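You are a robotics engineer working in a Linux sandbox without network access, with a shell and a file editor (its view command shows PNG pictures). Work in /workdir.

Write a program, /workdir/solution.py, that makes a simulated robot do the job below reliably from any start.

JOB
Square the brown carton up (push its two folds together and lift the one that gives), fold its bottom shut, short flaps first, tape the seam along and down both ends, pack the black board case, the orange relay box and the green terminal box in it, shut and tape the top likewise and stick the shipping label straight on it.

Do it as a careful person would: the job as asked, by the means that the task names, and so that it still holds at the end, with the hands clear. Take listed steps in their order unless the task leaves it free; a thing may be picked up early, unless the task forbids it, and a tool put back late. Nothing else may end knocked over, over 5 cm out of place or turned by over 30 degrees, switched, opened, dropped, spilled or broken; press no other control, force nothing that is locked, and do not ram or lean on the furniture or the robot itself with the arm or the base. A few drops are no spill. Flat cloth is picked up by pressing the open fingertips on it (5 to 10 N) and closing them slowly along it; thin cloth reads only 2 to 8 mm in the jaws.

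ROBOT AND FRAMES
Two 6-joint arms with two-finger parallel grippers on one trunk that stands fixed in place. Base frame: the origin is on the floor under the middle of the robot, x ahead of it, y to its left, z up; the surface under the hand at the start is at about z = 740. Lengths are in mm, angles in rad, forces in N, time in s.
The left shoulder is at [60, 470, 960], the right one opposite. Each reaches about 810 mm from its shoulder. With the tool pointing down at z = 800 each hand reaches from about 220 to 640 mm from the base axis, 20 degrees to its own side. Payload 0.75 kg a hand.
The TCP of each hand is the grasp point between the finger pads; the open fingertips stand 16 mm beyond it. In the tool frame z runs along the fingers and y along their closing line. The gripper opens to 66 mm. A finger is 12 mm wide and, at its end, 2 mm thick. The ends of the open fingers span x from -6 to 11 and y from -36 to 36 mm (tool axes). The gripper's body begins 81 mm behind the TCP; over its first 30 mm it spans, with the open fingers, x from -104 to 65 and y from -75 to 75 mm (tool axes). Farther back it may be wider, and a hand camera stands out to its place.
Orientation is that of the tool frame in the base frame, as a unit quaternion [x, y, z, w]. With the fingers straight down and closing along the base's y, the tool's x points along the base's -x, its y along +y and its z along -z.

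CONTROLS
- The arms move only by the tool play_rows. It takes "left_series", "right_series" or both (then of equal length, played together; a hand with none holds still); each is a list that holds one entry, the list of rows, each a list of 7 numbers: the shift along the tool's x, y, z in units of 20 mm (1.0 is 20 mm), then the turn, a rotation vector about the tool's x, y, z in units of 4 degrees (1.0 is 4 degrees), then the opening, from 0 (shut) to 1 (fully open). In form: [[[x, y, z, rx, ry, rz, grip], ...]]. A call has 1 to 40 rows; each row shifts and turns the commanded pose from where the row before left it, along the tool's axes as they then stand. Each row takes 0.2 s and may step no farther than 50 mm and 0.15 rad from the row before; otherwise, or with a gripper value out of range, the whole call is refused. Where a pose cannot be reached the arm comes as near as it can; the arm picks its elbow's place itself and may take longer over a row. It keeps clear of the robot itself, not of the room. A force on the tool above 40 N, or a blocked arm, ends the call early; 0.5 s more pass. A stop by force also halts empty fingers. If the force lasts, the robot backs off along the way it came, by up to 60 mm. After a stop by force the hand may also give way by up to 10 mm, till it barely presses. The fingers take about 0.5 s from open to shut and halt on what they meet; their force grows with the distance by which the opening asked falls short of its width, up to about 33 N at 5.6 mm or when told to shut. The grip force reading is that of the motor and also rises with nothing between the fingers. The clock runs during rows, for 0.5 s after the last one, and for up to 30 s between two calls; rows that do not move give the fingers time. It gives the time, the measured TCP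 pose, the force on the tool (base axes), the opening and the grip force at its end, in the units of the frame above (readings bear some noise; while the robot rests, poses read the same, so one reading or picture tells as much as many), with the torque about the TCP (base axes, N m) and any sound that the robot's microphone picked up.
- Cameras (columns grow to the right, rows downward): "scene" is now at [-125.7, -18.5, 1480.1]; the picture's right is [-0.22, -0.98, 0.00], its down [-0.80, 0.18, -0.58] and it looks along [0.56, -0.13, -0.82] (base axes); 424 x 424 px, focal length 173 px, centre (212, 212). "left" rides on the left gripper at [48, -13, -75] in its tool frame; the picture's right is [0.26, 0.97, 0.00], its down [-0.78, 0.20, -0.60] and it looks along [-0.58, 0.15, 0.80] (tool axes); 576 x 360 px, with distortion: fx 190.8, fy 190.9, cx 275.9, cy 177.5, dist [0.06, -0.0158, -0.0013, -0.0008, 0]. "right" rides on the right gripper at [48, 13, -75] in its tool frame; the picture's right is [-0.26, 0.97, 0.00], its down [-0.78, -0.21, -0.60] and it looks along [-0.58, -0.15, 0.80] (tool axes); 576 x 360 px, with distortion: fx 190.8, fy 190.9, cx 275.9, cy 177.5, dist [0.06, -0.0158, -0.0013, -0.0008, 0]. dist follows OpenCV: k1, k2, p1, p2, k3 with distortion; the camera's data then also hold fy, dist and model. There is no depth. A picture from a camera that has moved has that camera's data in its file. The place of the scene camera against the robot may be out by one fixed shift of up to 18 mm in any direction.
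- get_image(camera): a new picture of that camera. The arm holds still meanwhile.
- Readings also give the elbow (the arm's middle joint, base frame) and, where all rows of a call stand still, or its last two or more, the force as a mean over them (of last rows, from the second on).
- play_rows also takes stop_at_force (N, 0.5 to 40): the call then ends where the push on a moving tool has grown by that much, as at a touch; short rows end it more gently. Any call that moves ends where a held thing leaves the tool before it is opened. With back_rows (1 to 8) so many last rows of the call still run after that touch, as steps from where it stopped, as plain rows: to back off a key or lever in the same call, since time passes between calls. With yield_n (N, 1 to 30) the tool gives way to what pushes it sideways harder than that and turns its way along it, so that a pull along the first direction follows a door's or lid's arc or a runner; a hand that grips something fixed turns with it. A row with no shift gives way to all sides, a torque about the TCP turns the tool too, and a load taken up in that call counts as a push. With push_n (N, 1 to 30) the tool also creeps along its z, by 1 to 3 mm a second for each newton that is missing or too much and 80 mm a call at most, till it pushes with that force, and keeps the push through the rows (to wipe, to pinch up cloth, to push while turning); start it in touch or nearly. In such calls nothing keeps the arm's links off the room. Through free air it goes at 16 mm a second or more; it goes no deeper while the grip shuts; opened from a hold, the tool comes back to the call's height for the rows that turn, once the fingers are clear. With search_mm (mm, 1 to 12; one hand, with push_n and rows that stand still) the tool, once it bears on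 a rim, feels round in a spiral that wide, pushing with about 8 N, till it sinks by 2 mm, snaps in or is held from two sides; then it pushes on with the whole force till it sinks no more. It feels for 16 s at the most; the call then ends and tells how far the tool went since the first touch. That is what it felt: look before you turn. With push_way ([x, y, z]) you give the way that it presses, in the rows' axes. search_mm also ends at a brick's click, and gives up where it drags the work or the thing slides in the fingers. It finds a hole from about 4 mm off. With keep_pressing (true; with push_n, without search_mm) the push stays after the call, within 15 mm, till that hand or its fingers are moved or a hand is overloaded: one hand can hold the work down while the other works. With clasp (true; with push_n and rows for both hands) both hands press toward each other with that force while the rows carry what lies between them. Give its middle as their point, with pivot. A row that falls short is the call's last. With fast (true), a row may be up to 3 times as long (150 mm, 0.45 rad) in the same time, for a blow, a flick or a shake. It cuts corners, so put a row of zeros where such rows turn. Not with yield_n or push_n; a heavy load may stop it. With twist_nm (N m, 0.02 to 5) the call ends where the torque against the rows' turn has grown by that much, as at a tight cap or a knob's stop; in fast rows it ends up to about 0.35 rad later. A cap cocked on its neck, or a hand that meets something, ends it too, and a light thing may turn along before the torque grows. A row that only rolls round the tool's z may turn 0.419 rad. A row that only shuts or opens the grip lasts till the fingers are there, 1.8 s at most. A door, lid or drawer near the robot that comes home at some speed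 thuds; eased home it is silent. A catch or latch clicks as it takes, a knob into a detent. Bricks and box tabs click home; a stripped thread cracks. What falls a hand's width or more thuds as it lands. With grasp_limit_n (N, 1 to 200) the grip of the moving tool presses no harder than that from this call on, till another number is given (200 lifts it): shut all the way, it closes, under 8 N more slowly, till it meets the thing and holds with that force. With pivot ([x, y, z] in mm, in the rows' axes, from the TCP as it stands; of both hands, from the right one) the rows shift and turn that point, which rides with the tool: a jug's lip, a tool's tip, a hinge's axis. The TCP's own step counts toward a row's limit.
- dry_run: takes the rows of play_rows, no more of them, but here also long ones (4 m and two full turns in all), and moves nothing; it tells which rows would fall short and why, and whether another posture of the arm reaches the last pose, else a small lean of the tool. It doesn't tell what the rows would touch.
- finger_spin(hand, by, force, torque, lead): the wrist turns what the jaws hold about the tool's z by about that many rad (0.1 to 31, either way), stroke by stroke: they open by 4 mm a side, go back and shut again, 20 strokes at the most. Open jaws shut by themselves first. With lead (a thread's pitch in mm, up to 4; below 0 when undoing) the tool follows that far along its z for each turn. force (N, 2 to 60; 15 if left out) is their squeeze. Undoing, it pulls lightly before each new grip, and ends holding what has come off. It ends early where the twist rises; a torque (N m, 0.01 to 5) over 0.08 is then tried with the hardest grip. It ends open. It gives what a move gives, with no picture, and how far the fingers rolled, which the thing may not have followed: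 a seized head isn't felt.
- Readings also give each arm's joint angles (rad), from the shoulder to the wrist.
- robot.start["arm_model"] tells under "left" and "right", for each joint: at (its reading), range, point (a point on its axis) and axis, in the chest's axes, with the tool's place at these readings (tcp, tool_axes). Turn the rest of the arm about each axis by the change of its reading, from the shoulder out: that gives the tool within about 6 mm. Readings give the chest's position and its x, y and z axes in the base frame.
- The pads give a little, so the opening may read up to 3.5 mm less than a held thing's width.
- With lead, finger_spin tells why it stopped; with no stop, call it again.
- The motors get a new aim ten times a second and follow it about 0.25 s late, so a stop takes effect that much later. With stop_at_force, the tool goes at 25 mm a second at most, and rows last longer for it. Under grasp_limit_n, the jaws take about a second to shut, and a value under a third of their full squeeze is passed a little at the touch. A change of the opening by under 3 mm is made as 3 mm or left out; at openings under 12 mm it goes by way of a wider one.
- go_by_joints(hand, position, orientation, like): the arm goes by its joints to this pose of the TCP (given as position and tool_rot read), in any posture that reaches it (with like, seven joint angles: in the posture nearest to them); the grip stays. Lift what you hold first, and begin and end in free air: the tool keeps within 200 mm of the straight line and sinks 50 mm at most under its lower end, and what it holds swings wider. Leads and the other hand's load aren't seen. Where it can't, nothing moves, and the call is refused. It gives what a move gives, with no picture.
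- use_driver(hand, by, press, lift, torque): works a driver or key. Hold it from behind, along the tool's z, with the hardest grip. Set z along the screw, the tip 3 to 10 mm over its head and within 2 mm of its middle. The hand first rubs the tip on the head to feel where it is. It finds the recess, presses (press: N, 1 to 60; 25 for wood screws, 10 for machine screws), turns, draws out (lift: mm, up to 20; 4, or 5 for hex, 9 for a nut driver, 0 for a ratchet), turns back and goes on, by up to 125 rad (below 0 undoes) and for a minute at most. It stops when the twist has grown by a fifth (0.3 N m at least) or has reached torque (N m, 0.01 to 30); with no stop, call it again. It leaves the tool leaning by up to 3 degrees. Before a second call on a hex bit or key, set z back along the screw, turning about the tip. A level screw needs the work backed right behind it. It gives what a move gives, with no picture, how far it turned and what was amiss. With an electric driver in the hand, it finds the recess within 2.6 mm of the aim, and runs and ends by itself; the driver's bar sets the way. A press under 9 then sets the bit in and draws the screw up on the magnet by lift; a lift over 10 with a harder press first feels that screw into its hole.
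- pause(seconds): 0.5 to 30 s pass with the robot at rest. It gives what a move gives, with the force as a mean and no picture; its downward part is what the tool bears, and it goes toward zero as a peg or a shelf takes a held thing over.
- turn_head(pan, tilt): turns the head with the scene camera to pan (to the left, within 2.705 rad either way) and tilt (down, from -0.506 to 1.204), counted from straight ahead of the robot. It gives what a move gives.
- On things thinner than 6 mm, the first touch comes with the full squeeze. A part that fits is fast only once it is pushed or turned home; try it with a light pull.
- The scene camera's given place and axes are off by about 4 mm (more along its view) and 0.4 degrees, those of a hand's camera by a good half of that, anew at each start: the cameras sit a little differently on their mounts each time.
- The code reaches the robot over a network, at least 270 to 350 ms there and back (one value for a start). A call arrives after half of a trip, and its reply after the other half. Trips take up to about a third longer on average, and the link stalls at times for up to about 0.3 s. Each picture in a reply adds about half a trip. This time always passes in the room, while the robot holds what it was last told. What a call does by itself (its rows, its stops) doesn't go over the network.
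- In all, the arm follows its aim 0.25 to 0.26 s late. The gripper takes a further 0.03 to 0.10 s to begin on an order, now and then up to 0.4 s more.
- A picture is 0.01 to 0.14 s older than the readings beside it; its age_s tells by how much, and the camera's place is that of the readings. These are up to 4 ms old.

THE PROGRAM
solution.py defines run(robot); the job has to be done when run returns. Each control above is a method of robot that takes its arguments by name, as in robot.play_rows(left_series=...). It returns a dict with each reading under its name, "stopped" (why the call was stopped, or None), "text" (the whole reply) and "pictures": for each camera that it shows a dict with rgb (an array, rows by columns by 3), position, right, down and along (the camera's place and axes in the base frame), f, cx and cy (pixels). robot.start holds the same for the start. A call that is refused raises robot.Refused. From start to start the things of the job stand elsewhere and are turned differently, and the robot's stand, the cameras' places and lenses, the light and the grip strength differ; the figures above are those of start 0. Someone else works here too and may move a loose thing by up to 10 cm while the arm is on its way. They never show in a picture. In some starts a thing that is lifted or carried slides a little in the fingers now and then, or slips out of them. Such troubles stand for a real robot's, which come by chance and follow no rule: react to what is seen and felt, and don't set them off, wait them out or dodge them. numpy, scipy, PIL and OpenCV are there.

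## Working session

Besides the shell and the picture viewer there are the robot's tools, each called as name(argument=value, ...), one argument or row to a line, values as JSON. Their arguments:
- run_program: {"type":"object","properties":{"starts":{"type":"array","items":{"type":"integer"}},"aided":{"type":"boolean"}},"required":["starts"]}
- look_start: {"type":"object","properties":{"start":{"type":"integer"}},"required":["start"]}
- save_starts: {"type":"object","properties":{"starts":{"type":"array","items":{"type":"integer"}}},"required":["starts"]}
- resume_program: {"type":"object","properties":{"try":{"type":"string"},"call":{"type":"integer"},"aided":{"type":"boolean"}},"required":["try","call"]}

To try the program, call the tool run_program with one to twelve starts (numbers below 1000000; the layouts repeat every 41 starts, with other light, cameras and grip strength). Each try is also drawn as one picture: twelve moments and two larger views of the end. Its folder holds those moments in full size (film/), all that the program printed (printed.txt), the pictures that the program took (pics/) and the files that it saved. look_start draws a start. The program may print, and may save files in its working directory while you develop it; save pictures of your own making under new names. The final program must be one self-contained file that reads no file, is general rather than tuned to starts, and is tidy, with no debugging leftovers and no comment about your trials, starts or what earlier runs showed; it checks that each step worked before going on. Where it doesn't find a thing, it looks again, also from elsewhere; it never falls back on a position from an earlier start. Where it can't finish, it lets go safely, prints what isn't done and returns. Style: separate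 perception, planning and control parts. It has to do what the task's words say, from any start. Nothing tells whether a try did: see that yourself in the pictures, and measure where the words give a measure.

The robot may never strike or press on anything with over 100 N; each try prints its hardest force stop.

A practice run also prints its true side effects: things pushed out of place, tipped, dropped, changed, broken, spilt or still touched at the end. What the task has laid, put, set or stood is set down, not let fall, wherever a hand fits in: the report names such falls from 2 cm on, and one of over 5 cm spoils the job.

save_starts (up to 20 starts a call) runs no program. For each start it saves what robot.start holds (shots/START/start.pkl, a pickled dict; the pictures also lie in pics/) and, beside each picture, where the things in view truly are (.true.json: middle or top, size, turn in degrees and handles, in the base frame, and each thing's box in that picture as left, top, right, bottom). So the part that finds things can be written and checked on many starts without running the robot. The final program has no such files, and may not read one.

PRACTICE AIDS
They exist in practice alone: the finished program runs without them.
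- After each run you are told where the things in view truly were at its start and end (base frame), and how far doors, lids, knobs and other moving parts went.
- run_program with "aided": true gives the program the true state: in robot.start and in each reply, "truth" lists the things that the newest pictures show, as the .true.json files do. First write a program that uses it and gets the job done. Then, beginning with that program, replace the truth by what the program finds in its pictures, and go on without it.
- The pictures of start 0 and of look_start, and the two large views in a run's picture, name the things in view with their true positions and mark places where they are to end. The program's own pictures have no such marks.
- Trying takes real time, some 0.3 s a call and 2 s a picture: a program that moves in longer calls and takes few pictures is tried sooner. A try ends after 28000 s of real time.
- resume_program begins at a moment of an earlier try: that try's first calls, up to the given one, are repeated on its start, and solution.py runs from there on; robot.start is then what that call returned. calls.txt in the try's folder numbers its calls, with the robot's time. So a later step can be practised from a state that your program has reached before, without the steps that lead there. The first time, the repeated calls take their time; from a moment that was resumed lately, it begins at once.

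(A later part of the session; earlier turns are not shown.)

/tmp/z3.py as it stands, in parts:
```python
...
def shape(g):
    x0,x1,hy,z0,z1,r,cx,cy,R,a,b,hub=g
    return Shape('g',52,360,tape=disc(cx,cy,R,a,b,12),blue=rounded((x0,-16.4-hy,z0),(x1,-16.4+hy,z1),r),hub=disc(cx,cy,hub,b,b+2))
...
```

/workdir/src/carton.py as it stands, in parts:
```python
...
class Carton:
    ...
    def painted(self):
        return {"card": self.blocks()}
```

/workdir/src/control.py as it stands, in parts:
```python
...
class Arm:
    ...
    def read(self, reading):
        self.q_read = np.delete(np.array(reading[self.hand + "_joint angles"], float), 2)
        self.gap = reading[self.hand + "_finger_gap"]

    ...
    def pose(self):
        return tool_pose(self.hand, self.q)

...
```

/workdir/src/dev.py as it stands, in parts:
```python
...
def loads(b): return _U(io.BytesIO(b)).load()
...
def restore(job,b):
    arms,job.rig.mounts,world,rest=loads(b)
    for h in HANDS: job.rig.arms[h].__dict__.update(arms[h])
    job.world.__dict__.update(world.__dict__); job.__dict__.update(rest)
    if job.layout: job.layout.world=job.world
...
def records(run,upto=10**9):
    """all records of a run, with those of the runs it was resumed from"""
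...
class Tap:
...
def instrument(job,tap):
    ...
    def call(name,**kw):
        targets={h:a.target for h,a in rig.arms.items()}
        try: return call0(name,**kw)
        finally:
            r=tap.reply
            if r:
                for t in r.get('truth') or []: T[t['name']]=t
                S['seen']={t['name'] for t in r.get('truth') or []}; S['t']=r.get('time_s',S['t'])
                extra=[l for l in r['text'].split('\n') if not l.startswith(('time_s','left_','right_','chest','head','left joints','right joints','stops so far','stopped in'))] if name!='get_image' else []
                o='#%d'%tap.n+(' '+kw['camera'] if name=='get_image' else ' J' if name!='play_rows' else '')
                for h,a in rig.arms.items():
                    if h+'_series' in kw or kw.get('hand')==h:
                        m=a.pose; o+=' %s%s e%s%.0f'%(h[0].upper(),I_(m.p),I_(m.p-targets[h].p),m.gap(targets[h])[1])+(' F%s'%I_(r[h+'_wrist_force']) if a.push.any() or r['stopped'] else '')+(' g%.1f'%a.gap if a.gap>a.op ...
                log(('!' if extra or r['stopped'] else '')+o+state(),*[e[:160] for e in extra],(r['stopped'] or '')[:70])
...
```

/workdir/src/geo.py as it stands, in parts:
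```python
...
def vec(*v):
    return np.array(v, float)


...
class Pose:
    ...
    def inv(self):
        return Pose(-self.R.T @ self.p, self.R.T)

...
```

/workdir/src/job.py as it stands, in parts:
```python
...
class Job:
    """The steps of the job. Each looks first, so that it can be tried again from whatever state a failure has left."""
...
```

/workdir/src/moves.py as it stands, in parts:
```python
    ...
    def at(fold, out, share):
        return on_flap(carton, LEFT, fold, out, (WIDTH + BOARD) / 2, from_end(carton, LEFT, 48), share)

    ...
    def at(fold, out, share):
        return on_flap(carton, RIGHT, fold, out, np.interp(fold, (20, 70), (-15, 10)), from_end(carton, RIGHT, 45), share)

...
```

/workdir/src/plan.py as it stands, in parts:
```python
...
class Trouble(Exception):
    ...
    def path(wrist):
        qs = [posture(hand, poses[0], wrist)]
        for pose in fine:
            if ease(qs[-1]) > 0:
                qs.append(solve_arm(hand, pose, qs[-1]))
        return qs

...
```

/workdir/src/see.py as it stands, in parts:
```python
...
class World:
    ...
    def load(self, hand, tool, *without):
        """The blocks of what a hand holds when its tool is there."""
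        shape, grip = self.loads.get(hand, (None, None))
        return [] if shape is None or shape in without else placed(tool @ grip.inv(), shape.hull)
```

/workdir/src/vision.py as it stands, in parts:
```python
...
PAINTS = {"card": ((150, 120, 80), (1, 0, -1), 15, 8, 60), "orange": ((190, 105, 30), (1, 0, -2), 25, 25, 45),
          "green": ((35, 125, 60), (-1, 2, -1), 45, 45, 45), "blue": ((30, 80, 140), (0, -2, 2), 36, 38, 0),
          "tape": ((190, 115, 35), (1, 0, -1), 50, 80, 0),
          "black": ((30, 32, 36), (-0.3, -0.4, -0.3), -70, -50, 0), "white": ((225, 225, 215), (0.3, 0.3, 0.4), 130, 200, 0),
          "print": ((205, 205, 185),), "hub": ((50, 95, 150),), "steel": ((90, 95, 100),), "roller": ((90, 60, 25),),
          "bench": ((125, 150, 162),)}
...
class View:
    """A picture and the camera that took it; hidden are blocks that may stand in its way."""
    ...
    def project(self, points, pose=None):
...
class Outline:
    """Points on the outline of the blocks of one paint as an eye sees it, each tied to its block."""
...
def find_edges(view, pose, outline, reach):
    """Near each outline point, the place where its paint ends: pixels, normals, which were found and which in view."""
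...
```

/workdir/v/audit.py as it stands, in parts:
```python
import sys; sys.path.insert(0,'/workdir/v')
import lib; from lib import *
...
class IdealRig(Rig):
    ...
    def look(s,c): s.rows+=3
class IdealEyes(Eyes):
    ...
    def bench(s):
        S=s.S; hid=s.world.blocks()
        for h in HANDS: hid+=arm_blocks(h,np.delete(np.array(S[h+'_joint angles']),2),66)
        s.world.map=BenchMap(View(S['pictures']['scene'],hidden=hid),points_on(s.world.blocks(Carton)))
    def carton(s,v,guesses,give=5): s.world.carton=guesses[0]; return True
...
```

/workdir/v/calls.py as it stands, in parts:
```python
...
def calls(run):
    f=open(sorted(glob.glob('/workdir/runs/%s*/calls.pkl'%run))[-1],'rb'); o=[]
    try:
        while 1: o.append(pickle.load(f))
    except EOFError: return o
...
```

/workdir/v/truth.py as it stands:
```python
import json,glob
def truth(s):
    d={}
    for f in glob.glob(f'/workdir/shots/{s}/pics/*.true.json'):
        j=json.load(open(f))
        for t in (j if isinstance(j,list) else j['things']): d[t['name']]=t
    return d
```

run_program(
  starts=[17,2],
  aided=true,
)

```text
start 17: the program ran to its end; ended at 1549 s after 624 calls; force stops 0; side effects: none; picture: runs/058_start17/film.png
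truly, at the start (base frame, mm): brown carton middle [425.0, -135.0, 742.0], turned -90.0 degrees; black board case middle [479.0, 236.0, 753.0], turned 173.0 degrees; brown carton inside top [383.0, -135.0, 818.0], turned -90.0 degrees; orange relay box middle [367.0, 69.0, 757.0], turned 174.0 degrees; green terminal box middle [341.0, 196.0, 755.0], turned 75.0 degrees; shipping label middle [535.0, 110.0, 815.0], turned -90.0 degrees; brown carton back bottom flap middle [339.0, -285.0, 751.0], turned to 0.0 degrees (shut 90.0, open 0.0); brown carton front bottom flap middle [339.0, -135.0, 742.0], turned to 0.0 degrees (shut 90.0, open 0.0); brown carton back wall middle [425.0, -285.0, 751.0], turned to 178.0 degrees (shut 90.0, open 0.0); brown carton left bottom flap middle [343.0, -100.0, 748.0], turned to 0.0 degrees (shut 90.0, open 0.0); brown carton left wall middle [425.0, -100.0, 748.0], turned to 2.0 degrees (shut 90.0, open 0.0); brown carton back top flap middle [511.0, -285.0, 751.0], turned to 0.0 degrees (shut 90.0, open 0.0); brown carton front top flap middle [511.0, -135.0, 742.0], turned to 0.0 degrees (shut 90.0, open 0.0); brown carton left top flap middle [507.0, -100.0, 748.0], turned to 0.0 degrees (shut 90.0, open 0.0); label feeder middle [561.0, 110.0, 777.0], turned -90.0 degrees; blue tape gun middle [449.0, -533.0, 769.0], turned 5.0 degrees
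truly, at the end (base frame, mm): brown carton middle [463.0, -124.0, 790.0], turned -63.0 degrees; shipping label middle [422.0, -144.0, 840.0], turned -153.0 degrees
truly, parts that move: brown carton back bottom flap turns from 90 (shut) to 0 (open) degrees: 0 at the start, -1.6 to 90.3 on the way, 90 at the end; brown carton front bottom flap turns from 90 (shut) to 0 (open) degrees: 0 at the start, -1.6 to 90.3 on the way, 90 at the end; brown carton back wall turns from 90 (shut) to 0 (open) degrees: 178 at the start, 45 to 178 on the way, 90.1 at the end; brown carton left bottom flap turns from 90 (shut) to 0 (open) degrees: 0 at the start, 0 to 99.5 on the way, 89.7 at the end; brown carton left wall turns from 90 (shut) to 0 (open) degrees: 2 at the start, 2 to 135 on the way, 89.9 at the end; brown carton back top flap turns from 90 (shut) to 0 (open) degrees: 0 at the start, -66.1 to 90.3 on the way, 90.1 at the end; brown carton front top flap turns from 90 (shut) to 0 (open) degrees: 0 at the start, -7.7 to 90.3 on the way, 90.1 at the end; brown carton left top flap turns from 90 (shut) to 0 (open) degrees: 0 at the start, 0 to 100.3 on the way, 89.8 at the end
The carton is packed, taped and labelled. (#624)

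start 2: the program crashed; ended at 142 s after 49 calls; force stops 0; side effects: none; picture: runs/058_start2/film.png
truly, at the start (base frame, mm): brown carton middle [386.0, -93.0, 742.0], turned -72.0 degrees; black board case middle [463.0, 256.0, 753.0], turned 63.0 degrees; brown carton inside top [346.0, -106.0, 818.0], turned -72.0 degrees; orange relay box middle [345.0, 115.0, 757.0], turned -28.0 degrees; green terminal box middle [501.0, 108.0, 755.0], turned -76.0 degrees; shipping label middle [612.0, 158.0, 815.0], turned -76.0 degrees; brown carton left bottom flap middle [296.0, -86.0, 748.0], turned to 0.0 degrees (shut 90.0, open 0.0); brown carton front bottom flap middle [304.0, -120.0, 742.0], turned to 0.0 degrees (shut 90.0, open 0.0); brown carton left wall middle [375.0, -60.0, 748.0], turned to 2.0 degrees (shut 90.0, open 0.0); brown carton back bottom flap middle [351.0, -263.0, 751.0], turned to 0.0 degrees (shut 90.0, open 0.0); brown carton back wall middle [433.0, -236.0, 751.0], turned to 178.0 degrees (shut 90.0, open 0.0); brown carton left top flap middle [453.0, -34.0, 748.0], turned to 0.0 degrees (shut 90.0, open 0.0); brown carton front top flap middle [468.0, -66.0, 742.0], turned to 0.0 degrees (shut 90.0, open 0.0); brown carton back top flap middle [515.0, -208.0, 751.0], turned to 0.0 degrees (shut 90.0, open 0.0); label feeder middle [637.0, 164.0, 777.0], turned -76.0 degrees
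truly, at the end (base frame, mm): black board case middle [463.0, 256.0, 753.0], turned 63.0 degrees; brown carton inside top [346.0, -106.0, 818.0], turned -72.0 degrees; orange relay box middle [345.0, 115.0, 757.0], turned -28.0 degrees; green terminal box middle [501.0, 108.0, 755.0], turned -76.0 degrees; shipping label middle [612.0, 158.0, 815.0], turned -76.0 degrees
truly, parts that move: brown carton left bottom flap turns from 90 (shut) to 0 (open) degrees: 0 at the start, 0 to 0 on the way, 0 at the end; brown carton front bottom flap turns from 90 (shut) to 0 (open) degrees: 0 at the start, 0 to 0 on the way, 0 at the end; brown carton left wall turns from 90 (shut) to 0 (open) degrees: 2 at the start, 2 to 2 on the way, 2 at the end; brown carton back bottom flap turns from 90 (shut) to 0 (open) degrees: 0 at the start, 0 to 0 on the way, 0 at the end; brown carton back wall turns from 90 (shut) to 0 (open) degrees: 178 at the start, 178 to 178 on the way, 178 at the end; brown carton left top flap turns from 90 (shut) to 0 (open) degrees: 0 at the start, 0 to 0 on the way, 0 at the end; brown carton front top flap turns from 90 (shut) to 0 (open) degrees: 0 at the start, 0 to 0 on the way, 0 at the end; brown carton back top flap turns from 90 (shut) to 0 (open) degrees: 0 at the start, 0 to 0 on the way, 0 at the end
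Traceback (most recent call last):
  File "solution.py", line 2362, in run
    def run(robot): dev_run(robot,stop=None)
                    ~~~~~~~^^^^^^^^^^^^^^^^^
  File "solution.py", line 2356, in dev_run
    try: globals().get('experiment',Job.run)(job)
         ~~~~~~~~~~~~~~~~~~~~~~~~~~~~~~~~~~~^^^^^
  File "solution.py", line 1863, in run
    self.persist(step, "right", "left")
    ~~~~~~~~~~~~^^^^^^^^^^^^^^^^^^^^^^^
  File "solution.py", line 1872, in persist
    return action()
  File "solution.py", line 2350, in w
    try: f()
         ~^^
  File "solution.py", line 1958, in survey
    self.layout = Layout(self.world)
                  ~~~~~~^^^^^^^^^^^^
  File "solution.py", line 1410, in __init__
    self.work, _ = choose(around(WORK_SPOT, (-45, 30, 6), (-30, 0, 3), (-10, 0, 3)), self.work_merit, 15)
                   ~~~~~~^^^^^^^^^^^^^^^^^^^^^^^^^^^^^^^^^^^^^^^^^^^^^^^^^^^^^^^^^^^^^^^^^^^^^^^^^^^^^^^^
  File "solution.py", line 699, in choose
    best = max(best, (option, merit(option)), key=lambda pair: pair[1])
                              ~~~~~^^^^^^^^
  File "solution.py", line 1426, in work_merit
    return merit if merit < 0 else min(merit, choose_label_turn(self.world.places[FEEDER], shut, shut.blocks())[1])
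                                              ~~~~~~~~~~~~~~~~~^^^^^^^^^^^^^^^^^^^^^^^^^^^^^^^^^^^^^^^^^^^^^^^^
  File "solution.py", line 1388, in choose_label_turn
    return choose((0, 20, 35), merit, 25)
  File "solution.py", line 699, in choose
    best = max(best, (option, merit(option)), key=lambda pair: pair[1])
                              ~~~~~^^^^^^^^
  File "solution.py", line 1386, in merit
    return min(200 * room, clearances("left", path[0], hand_points(24), blocks).min(), distances(sweep(taking), blocks).min())
                           ~~~~~~~~~~^^^^^^^^^^^^^^^^^^^^^^^^^^^^^^^^^^^^^^^^^^
  File "solution.py", line 714, in clearances
    elbow, wrist, tool = arm_chain(hand, q)
                         ~~~~~~~~~^^^^^^^^^
  File "solution.py", line 106, in arm_chain
    R = _rz(s * q[0]) @ _ry(q[1])
                ~^^^
TypeError: 'NoneType' object is not subscriptable
```

```bash
cd /workdir && ./lg 58_17 s; ./lg 58_2 s
```

```text
00:47:34
== 058_start17
@0 find the carton and learn the arms (#0, 0 s, cpu 0)
*5 flat_carton ly (426 -135 -90) a2 (0 0 0 0) s0.88
*42 calibrate ly (424 -131 -89) a2 (0 0 0 0) (1 1 3 -16 11 -6) (11 0 2 -16 -11 -16)(-0 2 6) 3s
@1 find the other things (#42, 126 s, cpu 8)
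*43 carton ly (425 -131 -90) a2 (0 0 -0 0) f1.00
*44 thing label(560 114 -0) s0.89 f0.81
*45 thing tape(449 -532 4) s0.93 f0.96
*46 thing black(477 239 -7) err(-2 3 -0) s0.91 f0.53
*47 thing orange(367 73 -6) err(0 4 0) s0.81 f0.31
*48 thing green(341 200 75) err(-0 4 -0) s0.84 f0.74
*49 bench near 245 left 285 leaflet (819 -225 802)
* layout (420 -130 -68) (385 -158 -65) (385 -255 -110)
@2 square the carton up (#49, 126 s, cpu 13)
*50 carton ly (425 -131 -90) a2 (0 0 -0 0) f1.00
*51 carton ly (425 -131 -90) a2 (0 0 -0 0) f1.00
*52 thing tape(449 -532 4) s0.93 f0.96
*53 thing tape(449 -532 4) s0.93 f0.95
*56 closely tape(449 -531 5) err(-0 2 0) f0.56
*65 thing tape(460 -641 -11) s0.93 f0.96
*66 thing black(477 239 173) err(-2 3 -0) s0.91 f0.52
*67 thing green(341 199 76) err(-0 3 1) s0.84 f0.72
*68 thing orange(367 73 174) err(0 4 0) s0.81 f0.31
*73 closely orange(365 71 175) err(-2 2 1) f0.78
*86 thing orange(410 100 119) err(-3 3 0) s0.83 f0.42
*87 carton ly (425 -131 -90) a2 (0 0 -0 0) f1.00
*95 carton ly (425 -132 -90) a2 (0 0 -0 0) err(0 3 -0 0) a2 f1.00
*101 carton ly (415 -133 -66) a2 (0 0 -0 0) f1.00
*102 thing tape(460 -641 -11) s0.93 f0.95
*103 thing black(477 239 173) err(-2 3 -0) s0.91 f0.52
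*104 thing green(341 199 76) err(-0 3 1) s0.84 f0.74
*105 thing orange(410 100 119) err(-3 3 0) s0.83 f0.42
*112 carton ly (415 -133 -66) a2 (0 0 0 0) err(-0 3 -1 -0) a2 f1.00
*128 carton ly (427 -162 -66) a84 (0 0 -0 -0) err(-0 4 -0 0) a84 f0.72
@3 stand it bottom up (#128, 320 s, cpu 22)
*129 carton ly (427 -162 -65) a84 (0 0 -0 -0) err(-0 4 -0 0) a84 f0.72
*133 carton ly (427 -162 -66) a84 (0 0 -0 -0) err(-0 4 -0 0) a84 f0.69 s0.55 f0.69
*141 carton bu (387 -152 -66) a83 (-6 -1 1 4) err(4 5 -5 -1) a84 f0.76
@4 fold its bottom shut (#141, 351 s, cpu 24)
*142 carton bu (386 -152 -66) a83 (-8 -2 1 5) err(4 5 -5 -1) a84 f0.76
*151 carton bu (385 -161 -65) a87 (-2 0 0 92) err(-0 4 -1 -0) a87 f0.74
*159 carton bu (379 -160 -67) a88 (-1 90 40 92) err(-2 4 0 0) a87 f0.80
*169 carton bu (382 -160 -67) a88 (90 90 20 92) err(1 4 0 -1) a88 f0.76
*178 carton bu (382 -159 -67) a88 (90 90 90 92) err(-1 4 0 -0) a88 f0.85
@5 tape its bottom (#178, 438 s, cpu 27)
*179 thing tape(460 -641 -11) s0.92 f0.96
*180 thing tape(460 -641 -11) s0.92 f0.95
*185 closely tape(461 -639 -10) err(1 3 -0) f0.66
*193 carton bu (382 -160 -66) a88 (90 90 90 90) err(-3 4 0 1) a88 f0.82
*196 gun_grip (2 0 3)(-1 -3 0) f0.69
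!#199 L(352 -112 930) e(-7 -5 -1)1 F(-2 3 28) R(509 -429 999) e(-0 3 1)3 F(3 -7 -3) g22.4 FT=-2 heard: rip
!#200 L(352 -112 929) e(-7 -5 -1)1 F(-2 4 27) R(508 -428 973) e(-1 4 -1)3 F(3 -6 1) g22.8 heard: rip
!#202 L(352 -112 929) e(-7 -5 -1)1 F(-4 5 23) R(466 -334 1119) e(12 -26 -8)7 F(9 1 -7) g21.8 heard: snap
*206 gun_grip (5 1 4)(-1 -7 -1) f0.60
!#208 L(352 -112 930) e(-7 -5 -1)1 F(-2 3 23) R(456 -311 1118) e(1 -2 -0)4 F(1 -1 9) g21.8 heard: rip
!#209 L(352 -112 930) e(-7 -5 -1)1 F(-3 3 24) R(455 -309 1107) e(-2 6 -4)4 F(-0 1 5) g21.8 heard: rip
!#210 L(352 -112 930) e(-7 -5 -1)1 F(-2 3 24) R(417 -225 1106) e(-1 3 -4)3 F(-2 -6 2) g21.8 |carton (316 -191 864) y-67 t90 heard: rip, rip, rip
*212 carton bu (381 -155 -67) a87 (90 90 90 90) err(-3 4 0 1) a88 f0.97
!#217 L(405 -37 928) e(1 -3 -0)1 F(2 -2 21) R(380 -135 1109) e(1 0 -1)2 F(-0 -8 4) g21.8 |carton (309 -179 869) y-67 t90 heard: rip, rip
*222 gun_grip (3 1 6)(1 -6 0) f0.62
!#225 L(408 -34 928) e(4 0 -1)1 F(0 -1 21) R(275 108 1033) e(2 -0 7)2 F(-2 23 -5) g22.1 heard: rip
!#226 L(409 -33 929) e(5 1 -0)1 F(0 -2 21) R(283 104 1003) e(9 -4 1)2 F(-2 2 1) g22.1 |carton (314 -193 864) y-66 t90 heard: rip
!#229 L(405 -36 929) e(1 -2 0)1 F(2 -0 21) R(302 43 1064) e(1 -0 -0)2 F(1 8 -9) g22.1 heard: snap
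*236 gun_grip (3 0 2)(-0 -11 1) f0.63
*242 carton bu (384 -160 -65) a87 (90 90 90 90) err(-1 4 0 0) a88 f0.88
*243 share scene tape 1.0
*246 share left tape 1.0
*251 share right tape 1.0
@6 turn it over (#251, 629 s, cpu 32)
*252 carton bu (384 -160 -65) a87 (90 90 90 90) err(-1 4 0 0) a88 f0.86
*253 thing tape(453 -641 -12) s0.92 f0.94
*254 thing black(438 357 89) err(-41 121 -84) s0.64 f0.00
*255 thing green(341 199 77) err(-0 3 2) s0.83 f0.75
*256 thing orange(410 100 119) err(-3 3 0) NO s0.44 s0.46
*259 thing orange(410 100 119) err(-3 3 0) s0.82 f0.42
*265 carton bu (384 -160 -65) a87 (90 90 90 90) err(-1 4 0 0) a88 f0.86
*281 carton up (390 -208 -67) a91 (-0 1 3 -1) err(-1 4 -0 0) a88 f0.91
@7 open it wide (#281, 709 s, cpu 36)
*285 carton up (390 -208 -67) a91 (-0 2 3 -1) err(-0 4 -0 -0) a88 f0.92
*286 carton up (390 -209 -67) a92 (0 2 3 -1) err(-0 4 -0 -0) a88 f0.93
*291 carton up (390 -208 -67) a92 (0 2 4 -1) err(-0 4 -0 -0) a88 f0.93
*295 carton up (389 -209 -67) a91 (1 2 4 -1) err(0 4 -0 -0) a88 f0.99
*297 carton up (386 -159 -65) a92 (1 2 5 -1) err(-0 3 -1 -0) a88 f0.99
*309 carton up (386 -158 -65) a92 (-32 2 3 -1) err(-0 4 -0 0) a88 f0.76
*311 carton up (383 -253 -110) a92 (-35 1 4 0) err(-0 3 -1 -0) a88 f0.86
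@8 pack the black board case (#313, 785 s, cpu 39)
*314 carton up (383 -253 -110) a92 (-37 1 4 1) err(-0 3 -0 -0) a88 f0.87
*315 thing black(477 239 173) err(-2 3 -0) s0.91 f0.51
*319 closely black(474 240 174) err(-5 4 1) f0.89
*332 thing black(338 -38 155) err(-2 2 1) s0.90 f0.26
*336 closely black(339 -40 155) err(-1 -0 1) f0.70
*348 carton up (383 -253 -110) a92 (-37 1 4 1) err(-0 3 -0 -0) a88 f0.85
*356 share right print nan
@9 pack the orange relay box (#356, 882 s, cpu 41)
*357 carton up (383 -253 -110) a92 (-37 1 4 1) err(0 3 -0 -0) a88 f0.86
*358 thing orange(410 100 119) err(-3 3 0) s0.82 f0.42
*360 closely orange(411 101 119) err(-2 4 0) f0.78
*374 thing orange(337 -35 155) err(1 2 0) s0.78 f0.28
*378 closely orange(333 -33 155) err(-3 4 0) f0.69
*385 carton up (383 -254 -110) a92 (-37 1 4 1) err(-0 3 -0 -0) a88 f0.85
*393 share right print nan
@10 pack the green terminal box (#393, 972 s, cpu 43)
*394 carton up (383 -253 -110) a91 (-37 1 4 1) err(-0 3 -0 -0) a88 f0.86
*395 thing green(341 199 76) err(-0 3 1) s0.85 f0.72
*397 closely green(339 199 76) err(-2 3 1) f0.74
*409 thing green(338 -35 153) err(1 3 -2) s0.83 f0.64
*412 closely green(334 -34 154) err(-3 4 -1) f0.87
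*422 carton up (383 -253 -110) a92 (-37 1 3 1) err(-0 3 -0 -0) a88 f0.86
*430 share right print nan
@11 fold its top shut (#430, 1061 s, cpu 45)
*431 carton up (383 -253 -110) a92 (-37 1 4 1) err(-0 3 -0 -0) a88 f0.86
*437 carton up (383 -253 -110) a92 (-37 1 3 1) err(-0 3 -0 -0) a88 f0.84
*443 carton up (382 -253 -110) a92 (-37 1 4 1) err(0 2 -0 0) a88 f0.87
*445 carton up (388 -161 -66) a92 (-35 2 4 -0) err(-1 4 -0 0) a88 f0.75
*454 carton up (388 -162 -66) a91 (-34 2 3 92) err(0 4 -0 1) a88 f0.73
*463 carton up (383 -161 -67) a91 (-35 90 38 92) err(2 5 -0 2) a88 f0.62 s0.44 f0.32
*472 carton up (397 -158 -61) a90 (90 90 17 92) err(-1 5 -0 0) a90 f0.89
*484 carton up (397 -158 -61) a90 (90 90 90 92) f0.99
@12 tape its top (#484, 1178 s, cpu 49)
*485 thing tape(454 -641 -12) s0.92 f0.97
*486 thing tape(453 -641 -12) s0.92 f0.95
*492 closely tape(453 -639 -11) err(1 2 0) f0.68
*503 carton up (398 -159 -61) a90 (90 90 90 90) f0.99
*506 gun_grip (0 -0 2)(-2 -4 0) f0.67
!#511 L(357 -111 855) e(-11 -6 -1)1 F(-6 8 28) R(547 -414 922) e(-1 4 -1)2 F(3 -6 1) g22.8 heard: rip
!#512 L(357 -111 855) e(-11 -6 -1)1 F(-6 9 27) R(546 -412 896) e(-1 6 -3)2 F(-2 -6 2) g23.1 heard: rip, snap, rip
*518 gun_grip (5 0 3)(1 -10 -1) f0.47
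!#520 L(357 -111 855) e(-11 -7 -1)1 F(-4 5 28) R(485 -304 1042) e(2 -4 -2)5 F(2 1 8) g21.8 heard: snap, rip, rip
!#521 L(357 -111 855) e(-11 -7 -1)1 F(-5 6 28) R(485 -305 1030) e(-1 1 -6)4 F(0 -1 7) g21.8 heard: rip
!#522 L(357 -111 856) e(-11 -7 -1)1 F(-5 7 28) R(439 -225 1032) e(-2 -2 -4)3 F(-2 -5 3) g21.8 heard: rip, rip, rip
*524 carton up (397 -157 -62) a90 (90 90 90 90) err(-1 5 -0 -0) a90 f0.99
!#529 L(410 -35 855) e(1 -0 0)1 F(-3 3 21) R(399 -141 1034) e(5 -4 -2)2 F(-1 -7 5) g21.8 heard: rip, rip
*534 gun_grip (2 0 6)(1 -9 0) f0.65
!#539 L(411 -34 854) e(2 1 -0)1 F(3 -3 21) R(269 93 952) e(4 -2 1)1 F(-3 13 -8) g22.4 heard: rip
!#540 L(411 -33 854) e(2 2 -0)1 F(-7 4 22) R(270 92 923) e(5 -3 -4)1 F(-4 1 1) g22.4 heard: rip, snap, rip
!#541 L(410 -33 854) e(2 2 -1)1 F(-5 4 23) R(271 93 906) e(5 -2 -3)1 F(-3 -3 1) g22.8 heard: rip
!#543 L(410 -34 854) e(1 1 -1)1 F(-1 2 20) R(297 35 995) e(-2 2 -4)2 F(0 12 -10) g22.4 heard: snap
*550 gun_grip (4 0 3)(-0 -16 1) f0.54
*556 carton up (398 -158 -61) a90 (90 90 90 90) err(-0 4 -0 0) a90 f0.99
*557 share scene tape 1.0
*560 share left tape 1.0
*565 share right tape 1.0
@13 put the tape gun back (#565, 1377 s, cpu 54)
*566 thing tape(447 -640 -9) err(1 1 -0) s0.91 f0.95
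*570 closely tape(448 -639 -8) err(2 2 1) f0.56
*579 thing tape(449 -535 3) s0.93 f0.95
@14 stick the label on (#579, 1413 s, cpu 56)
*580 carton up (397 -158 -61) a89 (90 90 90 90) err(-0 4 -0 0) a90 f0.99
*581 thing label(560 114 -0) err(-1 4 -0) NO s0.50 s0.52
*583 thing label(560 113 -0) s0.89 f0.80
*588 thing label(561 114 -0) err(-0 4 -0) s0.83 f0.78
*595 carton up (397 -158 -61) a89 (90 90 90 90) err(-0 4 -0 -0) a90 f0.99
@15 clear the hands (#622, 1538 s, cpu 61)
! The carton is packed, taped and labelled.
@end (#624, 1548 s, cpu 61)
00:47:35
== 058_start2
@0 find the carton and learn the arms (#0, 0 s, cpu 0)
*5 flat_carton ly (406 -92 -72) a2 (0 0 0 0) s0.84
*42 calibrate ly (386 -92 -71) a2 (0 0 0 0) (-11 0 -0 18 15 -13) (14 2 -1 -26 -11 -2)(1 12 -6) 3s
@1 find the other things (#42, 130 s, cpu 8)
*43 carton ly (386 -92 -71) a2 (0 0 -0 0) f0.98
*44 thing label(586 154 -165) s0.76 f0.48
*45 thing tape(503 -531 -12) s0.92 f0.55
*46 thing black(460 258 63) err(-3 2 0) s0.95 f0.26
*47 thing orange(345 116 153) err(0 1 1) s0.80 f0.09
*48 thing green(498 110 104) err(-3 2 0) s0.87 f0.49
*49 bench near 280 left 335 leaflet (879 -235 802)
! Traceback (most recent call last):
 File "solution.py", line 2356, in dev_run
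 try: globals().get('experiment',Job.run)(job)
 ~~~~~~~~~~~~~~~~~~~~~~~~~~~~~~~~~~~^^^^^
 File "solution.py", line 1863, in run
 self.persist(step, "right", "left")
 ~~~~~~~~~~~~^^^^^^^^^^^^^^^^^^^^^^^
 File "solution.py", line 1872, in persist
 return action()
 File "solution.py", line 2350, in w
 try: f()
 ~^^
 File "solution.py", line 1958, in survey
 self.layout = Layout(self.world)
 ~~~~~~^^^^^^^^^^^^
 File "solution.py", line 1410, in __init__
 self.work, _ = choose(around(WORK_SPOT, (-45, 30, 6), (-30, 0, 3), (-10, 0, 3)), self.work_merit, 15)
 ~~~~~~^^^^^^^^^^^^^^^^^^^^^^^^^^^^^^^^^^^^^^^^^^^^^^^^^^^^^^^^^^^^^^^^^^^^^^^^^^^^^^^^
 File "solution.py", line 699, in choose
 best = max(best, (option, merit(option)), key=lambda pair: pair[1])
 ~~~~~^^^^^^^^
 File "solution.py", line 1426, in work_merit
 return merit if merit < 0 else min(merit, choose_label_turn(self.world.places[FEEDER], shut, shut.blocks())[1])
 ~~~~~~~~~~~~~~~~~^^^^^^^^^^^^^^^^^^^^^^^^^^^^^^^^^^^^^^^^^^^^^^^^
 File "solution.py", line 1388, in choose_label_turn
 return choose((0, 20, 35), merit, 25)
 File "solution.py", line 699, in choose
 best = max(best, (option, merit(option)), key=lambda pair: pair[1])
 ~~~~~^^^^^^^^
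 File "solution.py", line 1386, in merit
 return min(200 * room, clearances("left", path[0], hand_points(24), blocks).min(), distances(sweep(taking), blocks).min())
 ~~~~~~~~~~^^^^^^^^^^^^^^^^^^^^^^^^^^^^^^^^^^^^^^^^^^
 File "solution.py", line 714, in clearances
 elbow, wrist, tool = arm_chain(hand, q)
 ~~~~~~~~~^^^^^^^^^
 File "solution.py", line 106, in arm_chain
 R = _rz(s * q[0]) @ _ry(q[1])
 ~^^^
TypeError: 'NoneType' object is not subscriptable
```

View /workdir/runs/058_start17/film.png

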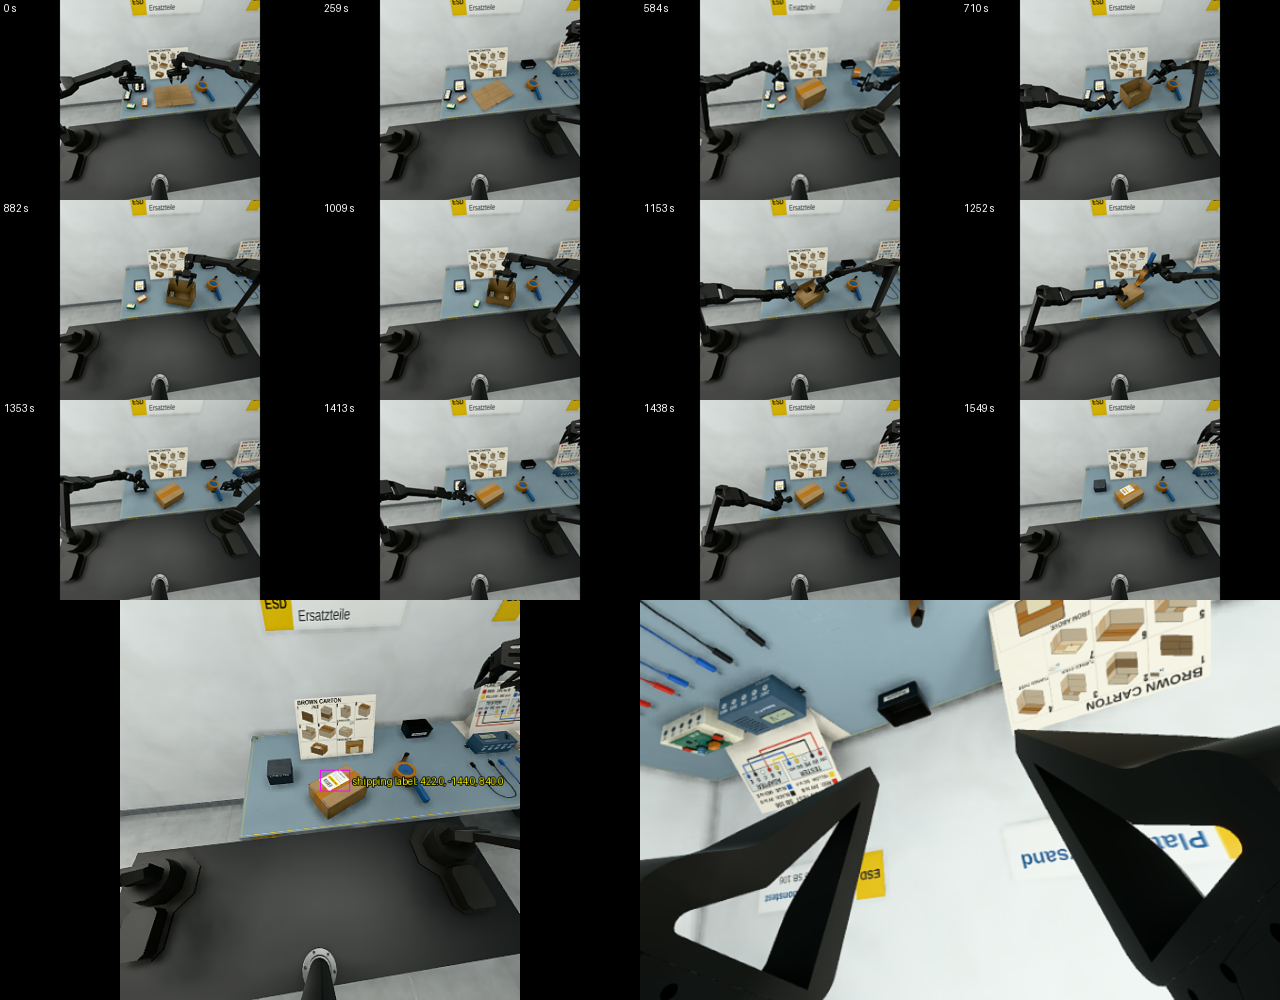

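```bash
cd /workdir && cat > v/show.py <<'EOF'
"""show.py RUN cols scale calls... [o]  (o: overlay what the world held after the look); a:b ranges; cameras by s/l/r suffix"""
import sys; sys.path.insert(0,'/workdir/v')
from lib import *
run,cols,sc=sys.argv[1],int(sys.argv[2]),float(sys.argv[3]); a=sys.argv[4:]; over='o' in a; zoom=[float(x[1:]) for x in a if x[0]=='z']; at=[vec(*map(float,x[1:].split(','))) for x in a if x[0]=='@']
a=[x for x in a if x[0] not in 'oz@']
def want(n,cam):
    for x in a:
        c=x[-1] if x[-1] in 'slr' else None; x=x.rstrip('slr')
        if (c is None or c==cam[0]) and (int(x.split(':')[0] or 0)<=n<=int(x.split(':')[1] or 9999) if ':' in x else int(x)==n): return True
pics={}; after={}
for r in records(run):
    if r[0]=='start': start0=r[2]
    if r[0]=='call' and r[2]=='get_image' and want(r[1],r[3]['camera']): pics[r[1]]=(r[3]['camera'],r[4]['pictures'][r[3]['camera']])
    if r[0]=='eye':
        for n in range(r[3],r[1]+1):
            if n in pics and (n>r[3] or r[7]): after[n]=r[6]
W,H=int(576*sc),int(360*sc); ims=[]
for n,(cam,p) in pics.items():
    im=p['rgb']; M=np.array([[sc,0,(sc-1)/2],[0,sc,(sc-1)/2]]); v=View(p); focus=at[0] if at else vec(420,-150,800)
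    if n in after:
        job=Job(types.SimpleNamespace(start=start0)); restore(job,after[n]); v=View(p,job.rig.mounts[cam],job.rig.arms.get(cam))
    if cam=='scene' or zoom:
        u=v.project(focus[None])[0]; k=W/(p['f']*(1000 if cam=='scene' and not zoom else zoom[0])/np.linalg.norm(focus-v.pose.p)); M=np.array([[k,0,W/2-k*u[0]],[0,k,H/2-k*u[1]]])
    if cam!='scene' and p['down'][2]>-.3: M=-M; M[:,2]+=(W,H)
    im=cv2.warpAffine(im,M,(W,H),flags=cv2.INTER_CUBIC)
    if over and n in after:
        Wd=job.world; models=[s.painted(pose) for s,pose in Wd.places.items()]+[s.painted(job.rig.arms[h].pose@g.inv()) for h,(s,g) in Wd.loads.items()]+([Wd.carton.painted()] if Wd.carton else [])
        for m in models:
            for paint in m:
                o=Outline(m,paint,v.pose.p,[],8.); P=o.points[(o.points-v.pose.p)@v.pose.R[:,2]>10]
                for u in v.project(P)@M[:,:2].T+M[:,2]: cv2.circle(im,tuple(map(int,u.round())),1,(255,0,0),-1)
    cv2.putText(im,'#%d %s'%(n,cam[0]),(4,14),0,.5,(255,255,0),1,cv2.LINE_AA); ims.append(im)
tile(ims,min(cols,len(ims))); print(list(pics))
EOF
cat > v/lib.py <<'EOF'
import sys; sys.path.insert(0,'/workdir/v')
from truth import truth
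import pickle,glob,time,types
for _f in open('/workdir/src/ORDER').read().split()+['dev']: exec(compile(open('/workdir/src/%s.py'%_f).read(),_f,'exec'))
def save(im,n='/workdir/v/a.png'): cv2.imwrite(n,im[:,:,::-1])
def start(s): return pickle.load(open(f'/workdir/shots/{s}/start.pkl','rb'))
def overlay(v,painted,k=1.5,reach=4,spacing=6.):
    k=k*(3 if v.camera=='scene' else 1); im=cv2.resize(v.rgb.clip(0,255).astype(np.uint8),None,fx=k,fy=k,interpolation=cv2.INTER_CUBIC); px=lambda u:tuple(int(round(x)) for x in (u+.5)*k-.5)
    pts=[]
    for paint in painted:
        o=Outline(painted,paint,v.pose.p,v.hidden,spacing)
        if not len(o.points): continue
        pts.append(o.points)
        for u in v.project(o.points[(o.points-v.pose.p)@v.pose.R[:,2]>10]): cv2.circle(im,px(u),1,(255,0,0),-1)
        if len(PAINTS[paint])>1:
            uv,_,f,_=find_edges(v,v.pose,o,reach)
            for u in uv[f]: cv2.circle(im,px(u),1,(0,255,0),-1)
    if v.camera=='scene':
        k0=k/3; W,H=int(576*k0),int(360*k0); c=px(v.project(np.vstack(pts).mean(0))) if pts else (W,H); x=int(np.clip(c[0]-W//2,0,im.shape[1]-W)); y=int(np.clip(c[1]-H//2,0,im.shape[0]-H)); im=im[y:y+H,x:x+W]
    return np.ascontiguousarray(im)
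def tile(ims,cols,name='/workdir/v/a.png'):
    H=min(i.shape[0] for i in ims); W=min(i.shape[1] for i in ims); ims=[i[:H,:W] for i in ims]
    while len(ims)%cols: ims.append(0*ims[0])
    save(np.vstack([np.hstack(ims[i:i+cols]) for i in range(0,len(ims),cols)]),name)
def looks(run,names=None,calls=None):
    """for each recorded look: (n, name, job as it was before, args, kwargs, truth); the job's robot replays the pictures"""
    pics={}
    for r in records(run):
        if r[0]=='start': start0=r[2]
        if r[0]=='call' and r[2]=='get_image': pics[r[1]]=r[2:]; pics.pop(r[1]-45,None)
        if r[0]=='eye' and (names is None or r[2] in names) and (calls is None or r[1] in calls):
            _,n,name,n0,args,before,after,view=r; a,k=loads(args); tap=Tap(None,start0,pics,n0-view); job=Job(tap); restore(job,before)
            if view: a[0]=job.rig.look(a[0])
            job.after=loads(after)[2]
            yield n,name,job,a,k,{t['name']:t for t in (pics[n][2].get('truth') or [])} if n in pics else {}
__all__=[k for k in list(globals()) if not k.startswith('__')]
EOF
python3 v/show.py 58_17 3 0.9 243 246 251 557 560 565; grep -h -c snap runs/05[0-7]*/log.txt; grep -h snap runs/05[0-7]*/log.txt | cut -c1-200; cat exp/gun.py | head -80
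```

```text
[243, 246, 251, 557, 560, 565]
2
2
2
2
2
6
6
6
#97 L(343 -111 930) e(-9 -5 -1)1 F(-3 5 25) R(471 -332 1119) e(14 -25 -10)7 F(10 2 -4) g21.8  heard: snap 
#123 L(403 -36 928) e(2 -1 -1)1 F(1 -0 20) R(296 45 1066) e(1 1 0)2 F(1 16 -8) g22.1  heard: snap 
#97 L(343 -111 930) e(-9 -5 -1)1 F(-3 5 25) R(471 -332 1119) e(14 -25 -10)7 F(10 2 -4) g21.8  heard: snap 
#123 L(403 -36 928) e(2 -1 -1)1 F(1 -0 20) R(296 45 1066) e(1 1 0)2 F(1 16 -8) g22.1  heard: snap 
#97 L(343 -111 930) e(-9 -5 -1)1 F(-3 5 25) R(471 -332 1119) e(14 -25 -10)7 F(10 2 -4) g21.8  heard: snap 
#123 L(403 -36 928) e(2 -1 -1)1 F(1 -0 20) R(296 45 1066) e(1 1 0)2 F(1 16 -8) g22.1  heard: snap 
#97 L(343 -111 930) e(-9 -5 -1)1 F(-3 5 25) R(471 -332 1119) e(14 -25 -10)7 F(10 2 -4) g21.8  heard: snap 
#123 L(403 -36 928) e(2 -1 -1)1 F(1 -0 20) R(296 45 1066) e(1 1 0)2 F(1 16 -8) g22.1  heard: snap 
#97 L(343 -111 930) e(-9 -5 -1)1 F(-3 5 25) R(471 -332 1119) e(14 -25 -10)7 F(10 2 -4) g21.8  heard: snap 
#123 L(403 -36 928) e(2 -1 -1)1 F(1 -0 20) R(296 45 1066) e(1 1 0)2 F(1 16 -8) g22.1  heard: snap 
#97 L(343 -111 930) e(-9 -5 -1)1 F(-3 5 25) R(471 -332 1119) e(14 -25 -10)7 F(10 2 -4) g21.8  heard: snap 
#123 L(403 -36 928) e(2 -1 -1)1 F(1 -0 20) R(296 45 1066) e(1 1 0)2 F(1 16 -8) g22.1  heard: snap 
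#371 L(353 -106 856) e(-12 -6 -1)1 F(-8 14 28) R(544 -407 901) e(-1 7 -1)3 F(-2 -5 2) g22.8  heard: rip, snap, rip 
#375 L(353 -106 856) e(-12 -6 -1)1 F(-3 4 27) R(481 -295 1044) e(1 -0 -2)4 F(0 0 8) g21.8  heard: snap, rip 
#394 L(409 -29 854) e(4 1 -1)2 F(4 -4 22) R(270 100 926) e(9 -4 -1)2 F(-4 -7 1) g22.8  heard: rip, snap, rip 
#398 L(407 -29 853) e(2 0 -1)1 F(-4 4 19) R(295 41 1002) e(-0 1 -2)2 F(2 9 -11) g22.4  heard: snap 
#97 L(343 -111 930) e(-9 -5 -1)1 F(-3 5 25) R(471 -332 1119) e(14 -25 -10)7 F(10 2 -4) g21.8  heard: snap 
#123 L(403 -36 928) e(2 -1 -1)1 F(1 -0 20) R(296 45 1066) e(1 1 0)2 F(1 16 -8) g22.1  heard: snap 
#371 L(353 -106 856) e(-12 -6 -1)1 F(-8 14 28) R(544 -407 901) e(-1 7 -1)3 F(-2 -5 2) g22.8  heard: rip, snap, rip 
#375 L(353 -106 856) e(-12 -6 -1)1 F(-3 4 27) R(481 -295 1044) e(1 -0 -2)4 F(0 0 8) g21.8  heard: snap, rip 
#394 L(409 -29 854) e(4 1 -1)2 F(4 -4 22) R(270 100 926) e(9 -4 -1)2 F(-4 -7 1) g22.8  heard: rip, snap, rip 
#398 L(407 -29 853) e(2 0 -1)1 F(-4 4 19) R(295 41 1002) e(-0 1 -2)2 F(2 9 -11) g22.4  heard: snap 
#97 L(343 -111 930) e(-9 -5 -1)1 F(-3 5 25) R(471 -332 1119) e(14 -25 -10)7 F(10 2 -4) g21.8  heard: snap 
#123 L(403 -36 928) e(2 -1 -1)1 F(1 -0 20) R(296 45 1066) e(1 1 0)2 F(1 16 -8) g22.1  heard: snap 
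#371 L(353 -106 856) e(-12 -6 -1)1 F(-8 14 28) R(544 -407 901) e(-1 7 -1)3 F(-2 -5 2) g22.8  heard: rip, snap, rip 
#375 L(353 -106 856) e(-12 -6 -1)1 F(-3 4 27) R(481 -295 1044) e(1 -0 -2)4 F(0 0 8) g21.8  heard: snap, rip 
#394 L(409 -29 854) e(4 1 -1)2 F(4 -4 22) R(270 100 926) e(9 -4 -1)2 F(-4 -7 1) g22.8  heard: rip, snap, rip 
#398 L(407 -29 853) e(2 0 -1)1 F(-4 4 19) R(295 41 1002) e(-0 1 -2)2 F(2 9 -11) g22.4  heard: snap 
DEEP=62
ROLLER=vec(141,-50,0); GRIP=Pose((-55,-17,-9),axes(-Z,x=X)); GW=5.5*Z
def gun_at(p,u,P):
    a=np.radians(P); x=-(np.cos(a)*u+np.sin(a)*Z); y=-(np.sin(a)*u-np.cos(a)*Z); R=np.column_stack([x,y,np.cross(x,y)])
    return Pose(p-R@ROLLER,R)
HELD=GRIP
def inhand(b,d,H=GRIP,c=None):
    if dry(b): return H
    t=b.T['blue tape gun']; G0=b.right.pose@HELD.inv(); h=G0.R.T@(vec(*t['handles'][0])-t['centre']); h0=vec(-93.7,-16.4,0)
    w=np.cross(unit(h0),unit(h)); G=Pose(t['centre']+d,G0.R@from_rotvec(w)); h=G.inv()@b.right.pose
    log('   grip',h.p,np.degrees(w)[1:],*(('roller',(c.pose.inv()@(G@ROLLER))-48*Z) if c else ()))
    return h
def tilted(G,a,up=0):
    return (G.turned(rot(G.R@X,a),G@vec(141,-62,-29))@GRIP).shifted(up*Z)
def take_gun(b,G,d,blocks):
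    P=G@GRIP; P=P.turned(rot(G.R@X,6),P.p)
    q=solve_arm('right',P.backed(70),vec(0,0,0,-3,-.7,0)); log(np.degrees(q),np.degrees(solve_arm('right',P,q)))
    b.move(right=44); b.travel('right',q,blocks); log(np.degrees(b.right.q)); b.settle('right'); b.pic('right')
    b.move(right=P.backed(8),pace=10); b.settle('right'); b.move(right=P,pace=5); b.move(right=0,rest=3); inhand(b,d)
    b.move(right=[(tilted(G,a),3*Z) for a in (15,30,45,60)],turn=4); inhand(b,d); log(np.degrees(b.right.goal))
    P=tilted(G,60,20); b.move(right=(P.turned(rot(Z,-10),P.p),GW),pace=10); inhand(b,d); b.pic('right')
def gun_blocks(G): return [(G@p,h) for p,h in (block((-157,-29,-16),(-30,-5,16)),block((-40,-48,-29),(90,66,29)),block((90,-63,-29),(154,20,29)))]
def gun_skin(H): return np.vstack([hand_points(22)]+[H.inv()@(p@(h*_grid((-1,1,3),(-1,1,3),(-1,1,2)))) for p,h in gun_blocks(Pose())])
def put_gun(b,G,d,H,blocks):
    P=tilted(G,60,20); q=solve_arm('right',P.shifted(60*Z),vec(0,0,0,-2.5,-1.5,-1)); b.travel('right',q,blocks,gun_skin(H),margin=25); b.move(right=(P,GW)); b.settle('right'); inhand(b,d)
    b.move(right=(tilted(G,60),3*Z),pace=5); b.move(right=[tilted(G,a) for a in (45,30,15)]+[(tilted(G,5.5),0*Z)],turn=4); inhand(b,d)
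    b.move(right=44,rest=2); b.move(right=b.right.target.backed(70),pace=12)
def tape_ways(c,H):
    u=-c.pose.R[:,0]; T=c.pose@(49.6*Z)
    W=lambda s,z,P,N=0,D=0,a=0:(gun_at(T+s*u+z*Z,u,P)@H,GW+rot(np.cross(Z,u),a)@(D*u-N*Z))
    def arc(end,a,P,N,off):
        s,k=np.sin(np.radians(a)),np.cos(np.radians(a)); return W(end*113.2+(13-off)*s,13*k,P,N,1.5,a)
    w={}
    w['near']=[W(-200,-20,85),W(-150,-64,88)]
    w['touch']=[W(-128,-60,92),W(-104,-60,92,6,0,-90)]
    w['up']=[W(-104,-48,92,6,2,-90),W(-104,-4,94,6,2,-90)]
    w['corner']=[W(-104,6,98,5,2,-70),W(-102,12,104,5,2,-35),W(-98,13,106,7,3)]
    w['half']=[W(-80,13,106,9,4),W(20,13,106,9,4)]
    w['rest']=[W(96,13,106,9,4),W(106,12,98,8,4)]
    w['over']=[W(111,8,78,7,3,25),W(113,2,55,6,3,55),W(114,-8,34,6,3,85)]
    w['down']=[W(114,-25,30,6,3,90),W(114,-52,30,6,3,90)]
    w['cut']=[W(135,-60,38),W(190,-66,70),W(240,-50,88)]
    return w
def steady(c,x=-90,y=60,tilt=50,side=40,roll=0):
    lean=c.pose.R@rot(Z,-side)@-X; z=-(np.sin(np.radians(tilt))*lean+np.cos(np.radians(tilt))*Z)
    R=axes(z,x=-Z)@rot(Z,roll); k=R.T@-Z
    return Pose(c.pose@vec(x,y,49.6)-R@vec(2+6*np.tanh(4*k[0]),2*np.tanh(4*k[1]),16),R)
def roller_at(c,H,s,z,P,F=(0,0),lead=0):
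    """F: push along u and up"""
    u=-c.pose.R[:,0]; T=c.pose@(49.6*Z); p=gun_at(T+s*u+z*Z,u,P)@H
    return p.turned(rot(np.cross(Z,u),-lead),p.p),GW+F[0]*u+F[1]*Z
def tape_first(b,c,d,H,N=8):
    W=lambda *a:roller_at(c,H,*a); u=-c.pose.R[:,0]
    def go(*w,pace=6,hold=0):
        b.move(right=list(w),left=[-22*Z-hold*(x[1]@u)*u for x in w],pace=pace,turn=3); inhand(b,d,H,c)
    go(W(-127,-8,142),W(-124,-10,142,(N,-.3*N),2),hold=1); go(W(-124,-16,142,(N,-.43*N),2),W(-124,-35,142,(N,-.43*N),2),hold=1); go(W(-124,-DEEP,142,(N,-.43*N),2),hold=1)
    go(W(-136,7-DEEP,142),W(-136,5,125),W(-128,24,110),W(-104,22,98)); H=inhand(b,d,H,c)
    go(W(-104,13,98,(0,-3),-1),W(-104,10,98,(0,-11),-2)); go(W(-90,10,104,(3,-11))); go(W(5,10,104,(3,-11)))
    return H
def tape_rest(b,c,d,H,N=8):
    W=lambda *a:roller_at(c,H,*a); u=-c.pose.R[:,0]
    def go(*w,pace=6,hold=0):
        b.move(right=list(w),left=[-18*Z-hold*(x[1]@u)*u for x in w],pace=pace,turn=3); inhand(b,d,H,c)
    go(W(100,10,104,(3,-11)),hold=1); go(W(102,20,100),W(125,20,70),W(136,5,40),W(136,-10,28)); b.settle('right'); H=inhand(b,d,H,c); b.pic('left')
    go(W(127,-10,28),W(124,-12,28,(-N,-.3*N),-2),hold=1); go(W(124,-18,28,(-N,-.43*N),-2),W(124,-35,28,(-N,-.43*N),-2),hold=1); go(W(124,-DEEP,28,(-N,-.43*N),-2),hold=1); b.pic('left')
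    go(W(135,4-DEEP,40)); go(W(190,2-DEEP,70),W(240,12-DEEP,88),pace=8); b.pic('left')
    return H
def tape(b,c,d,z,flipped=False):
    H=inhand(b,d,GRIP,c); W=lambda *a:roller_at(c,H,*a)
    b.move(right=[gun_at(vec(540,-600,840),rot(Z,140)@X,25)@H,W(-220,10,100),W(-150,-8,142)]); H=inhand(b,d,H,c); b.move(right=W(-140,-8,142)); b.settle('right'); b.pic('scene')
    H=tape_first(b,c,d,H); b.pic('left','scene')
    if not dry(b) and b.right.pose.gap(b.right.target)[0]>18: raise Trouble('caught')
    b.move(left=(b.left.target.backed(15),0*Z),pace=8); b.move(left=b.left.target.backed(60))
    c=level(true_carton(b,d,flipped),z)
    S=steady(c,-95,62,58,42,0); room,path=follow('left',[S.shifted(30*Z),S])
    b.move(left=0); b.travel('left',path[0],c.blocks()+gun_blocks(b.right.target@H.inv())+HIGH,margin=20); b.settle('left')
    b.move(left=S,pace=6); b.move(left=-18*Z)
    H=tape_rest(b,c,d,H)
    b.move(right=[W(200,50,80),W(100,70,85)])
    b.move(left=(b.left.target.backed(15),0*Z),pace=8); b.move(left=b.left.target.backed(60))
```

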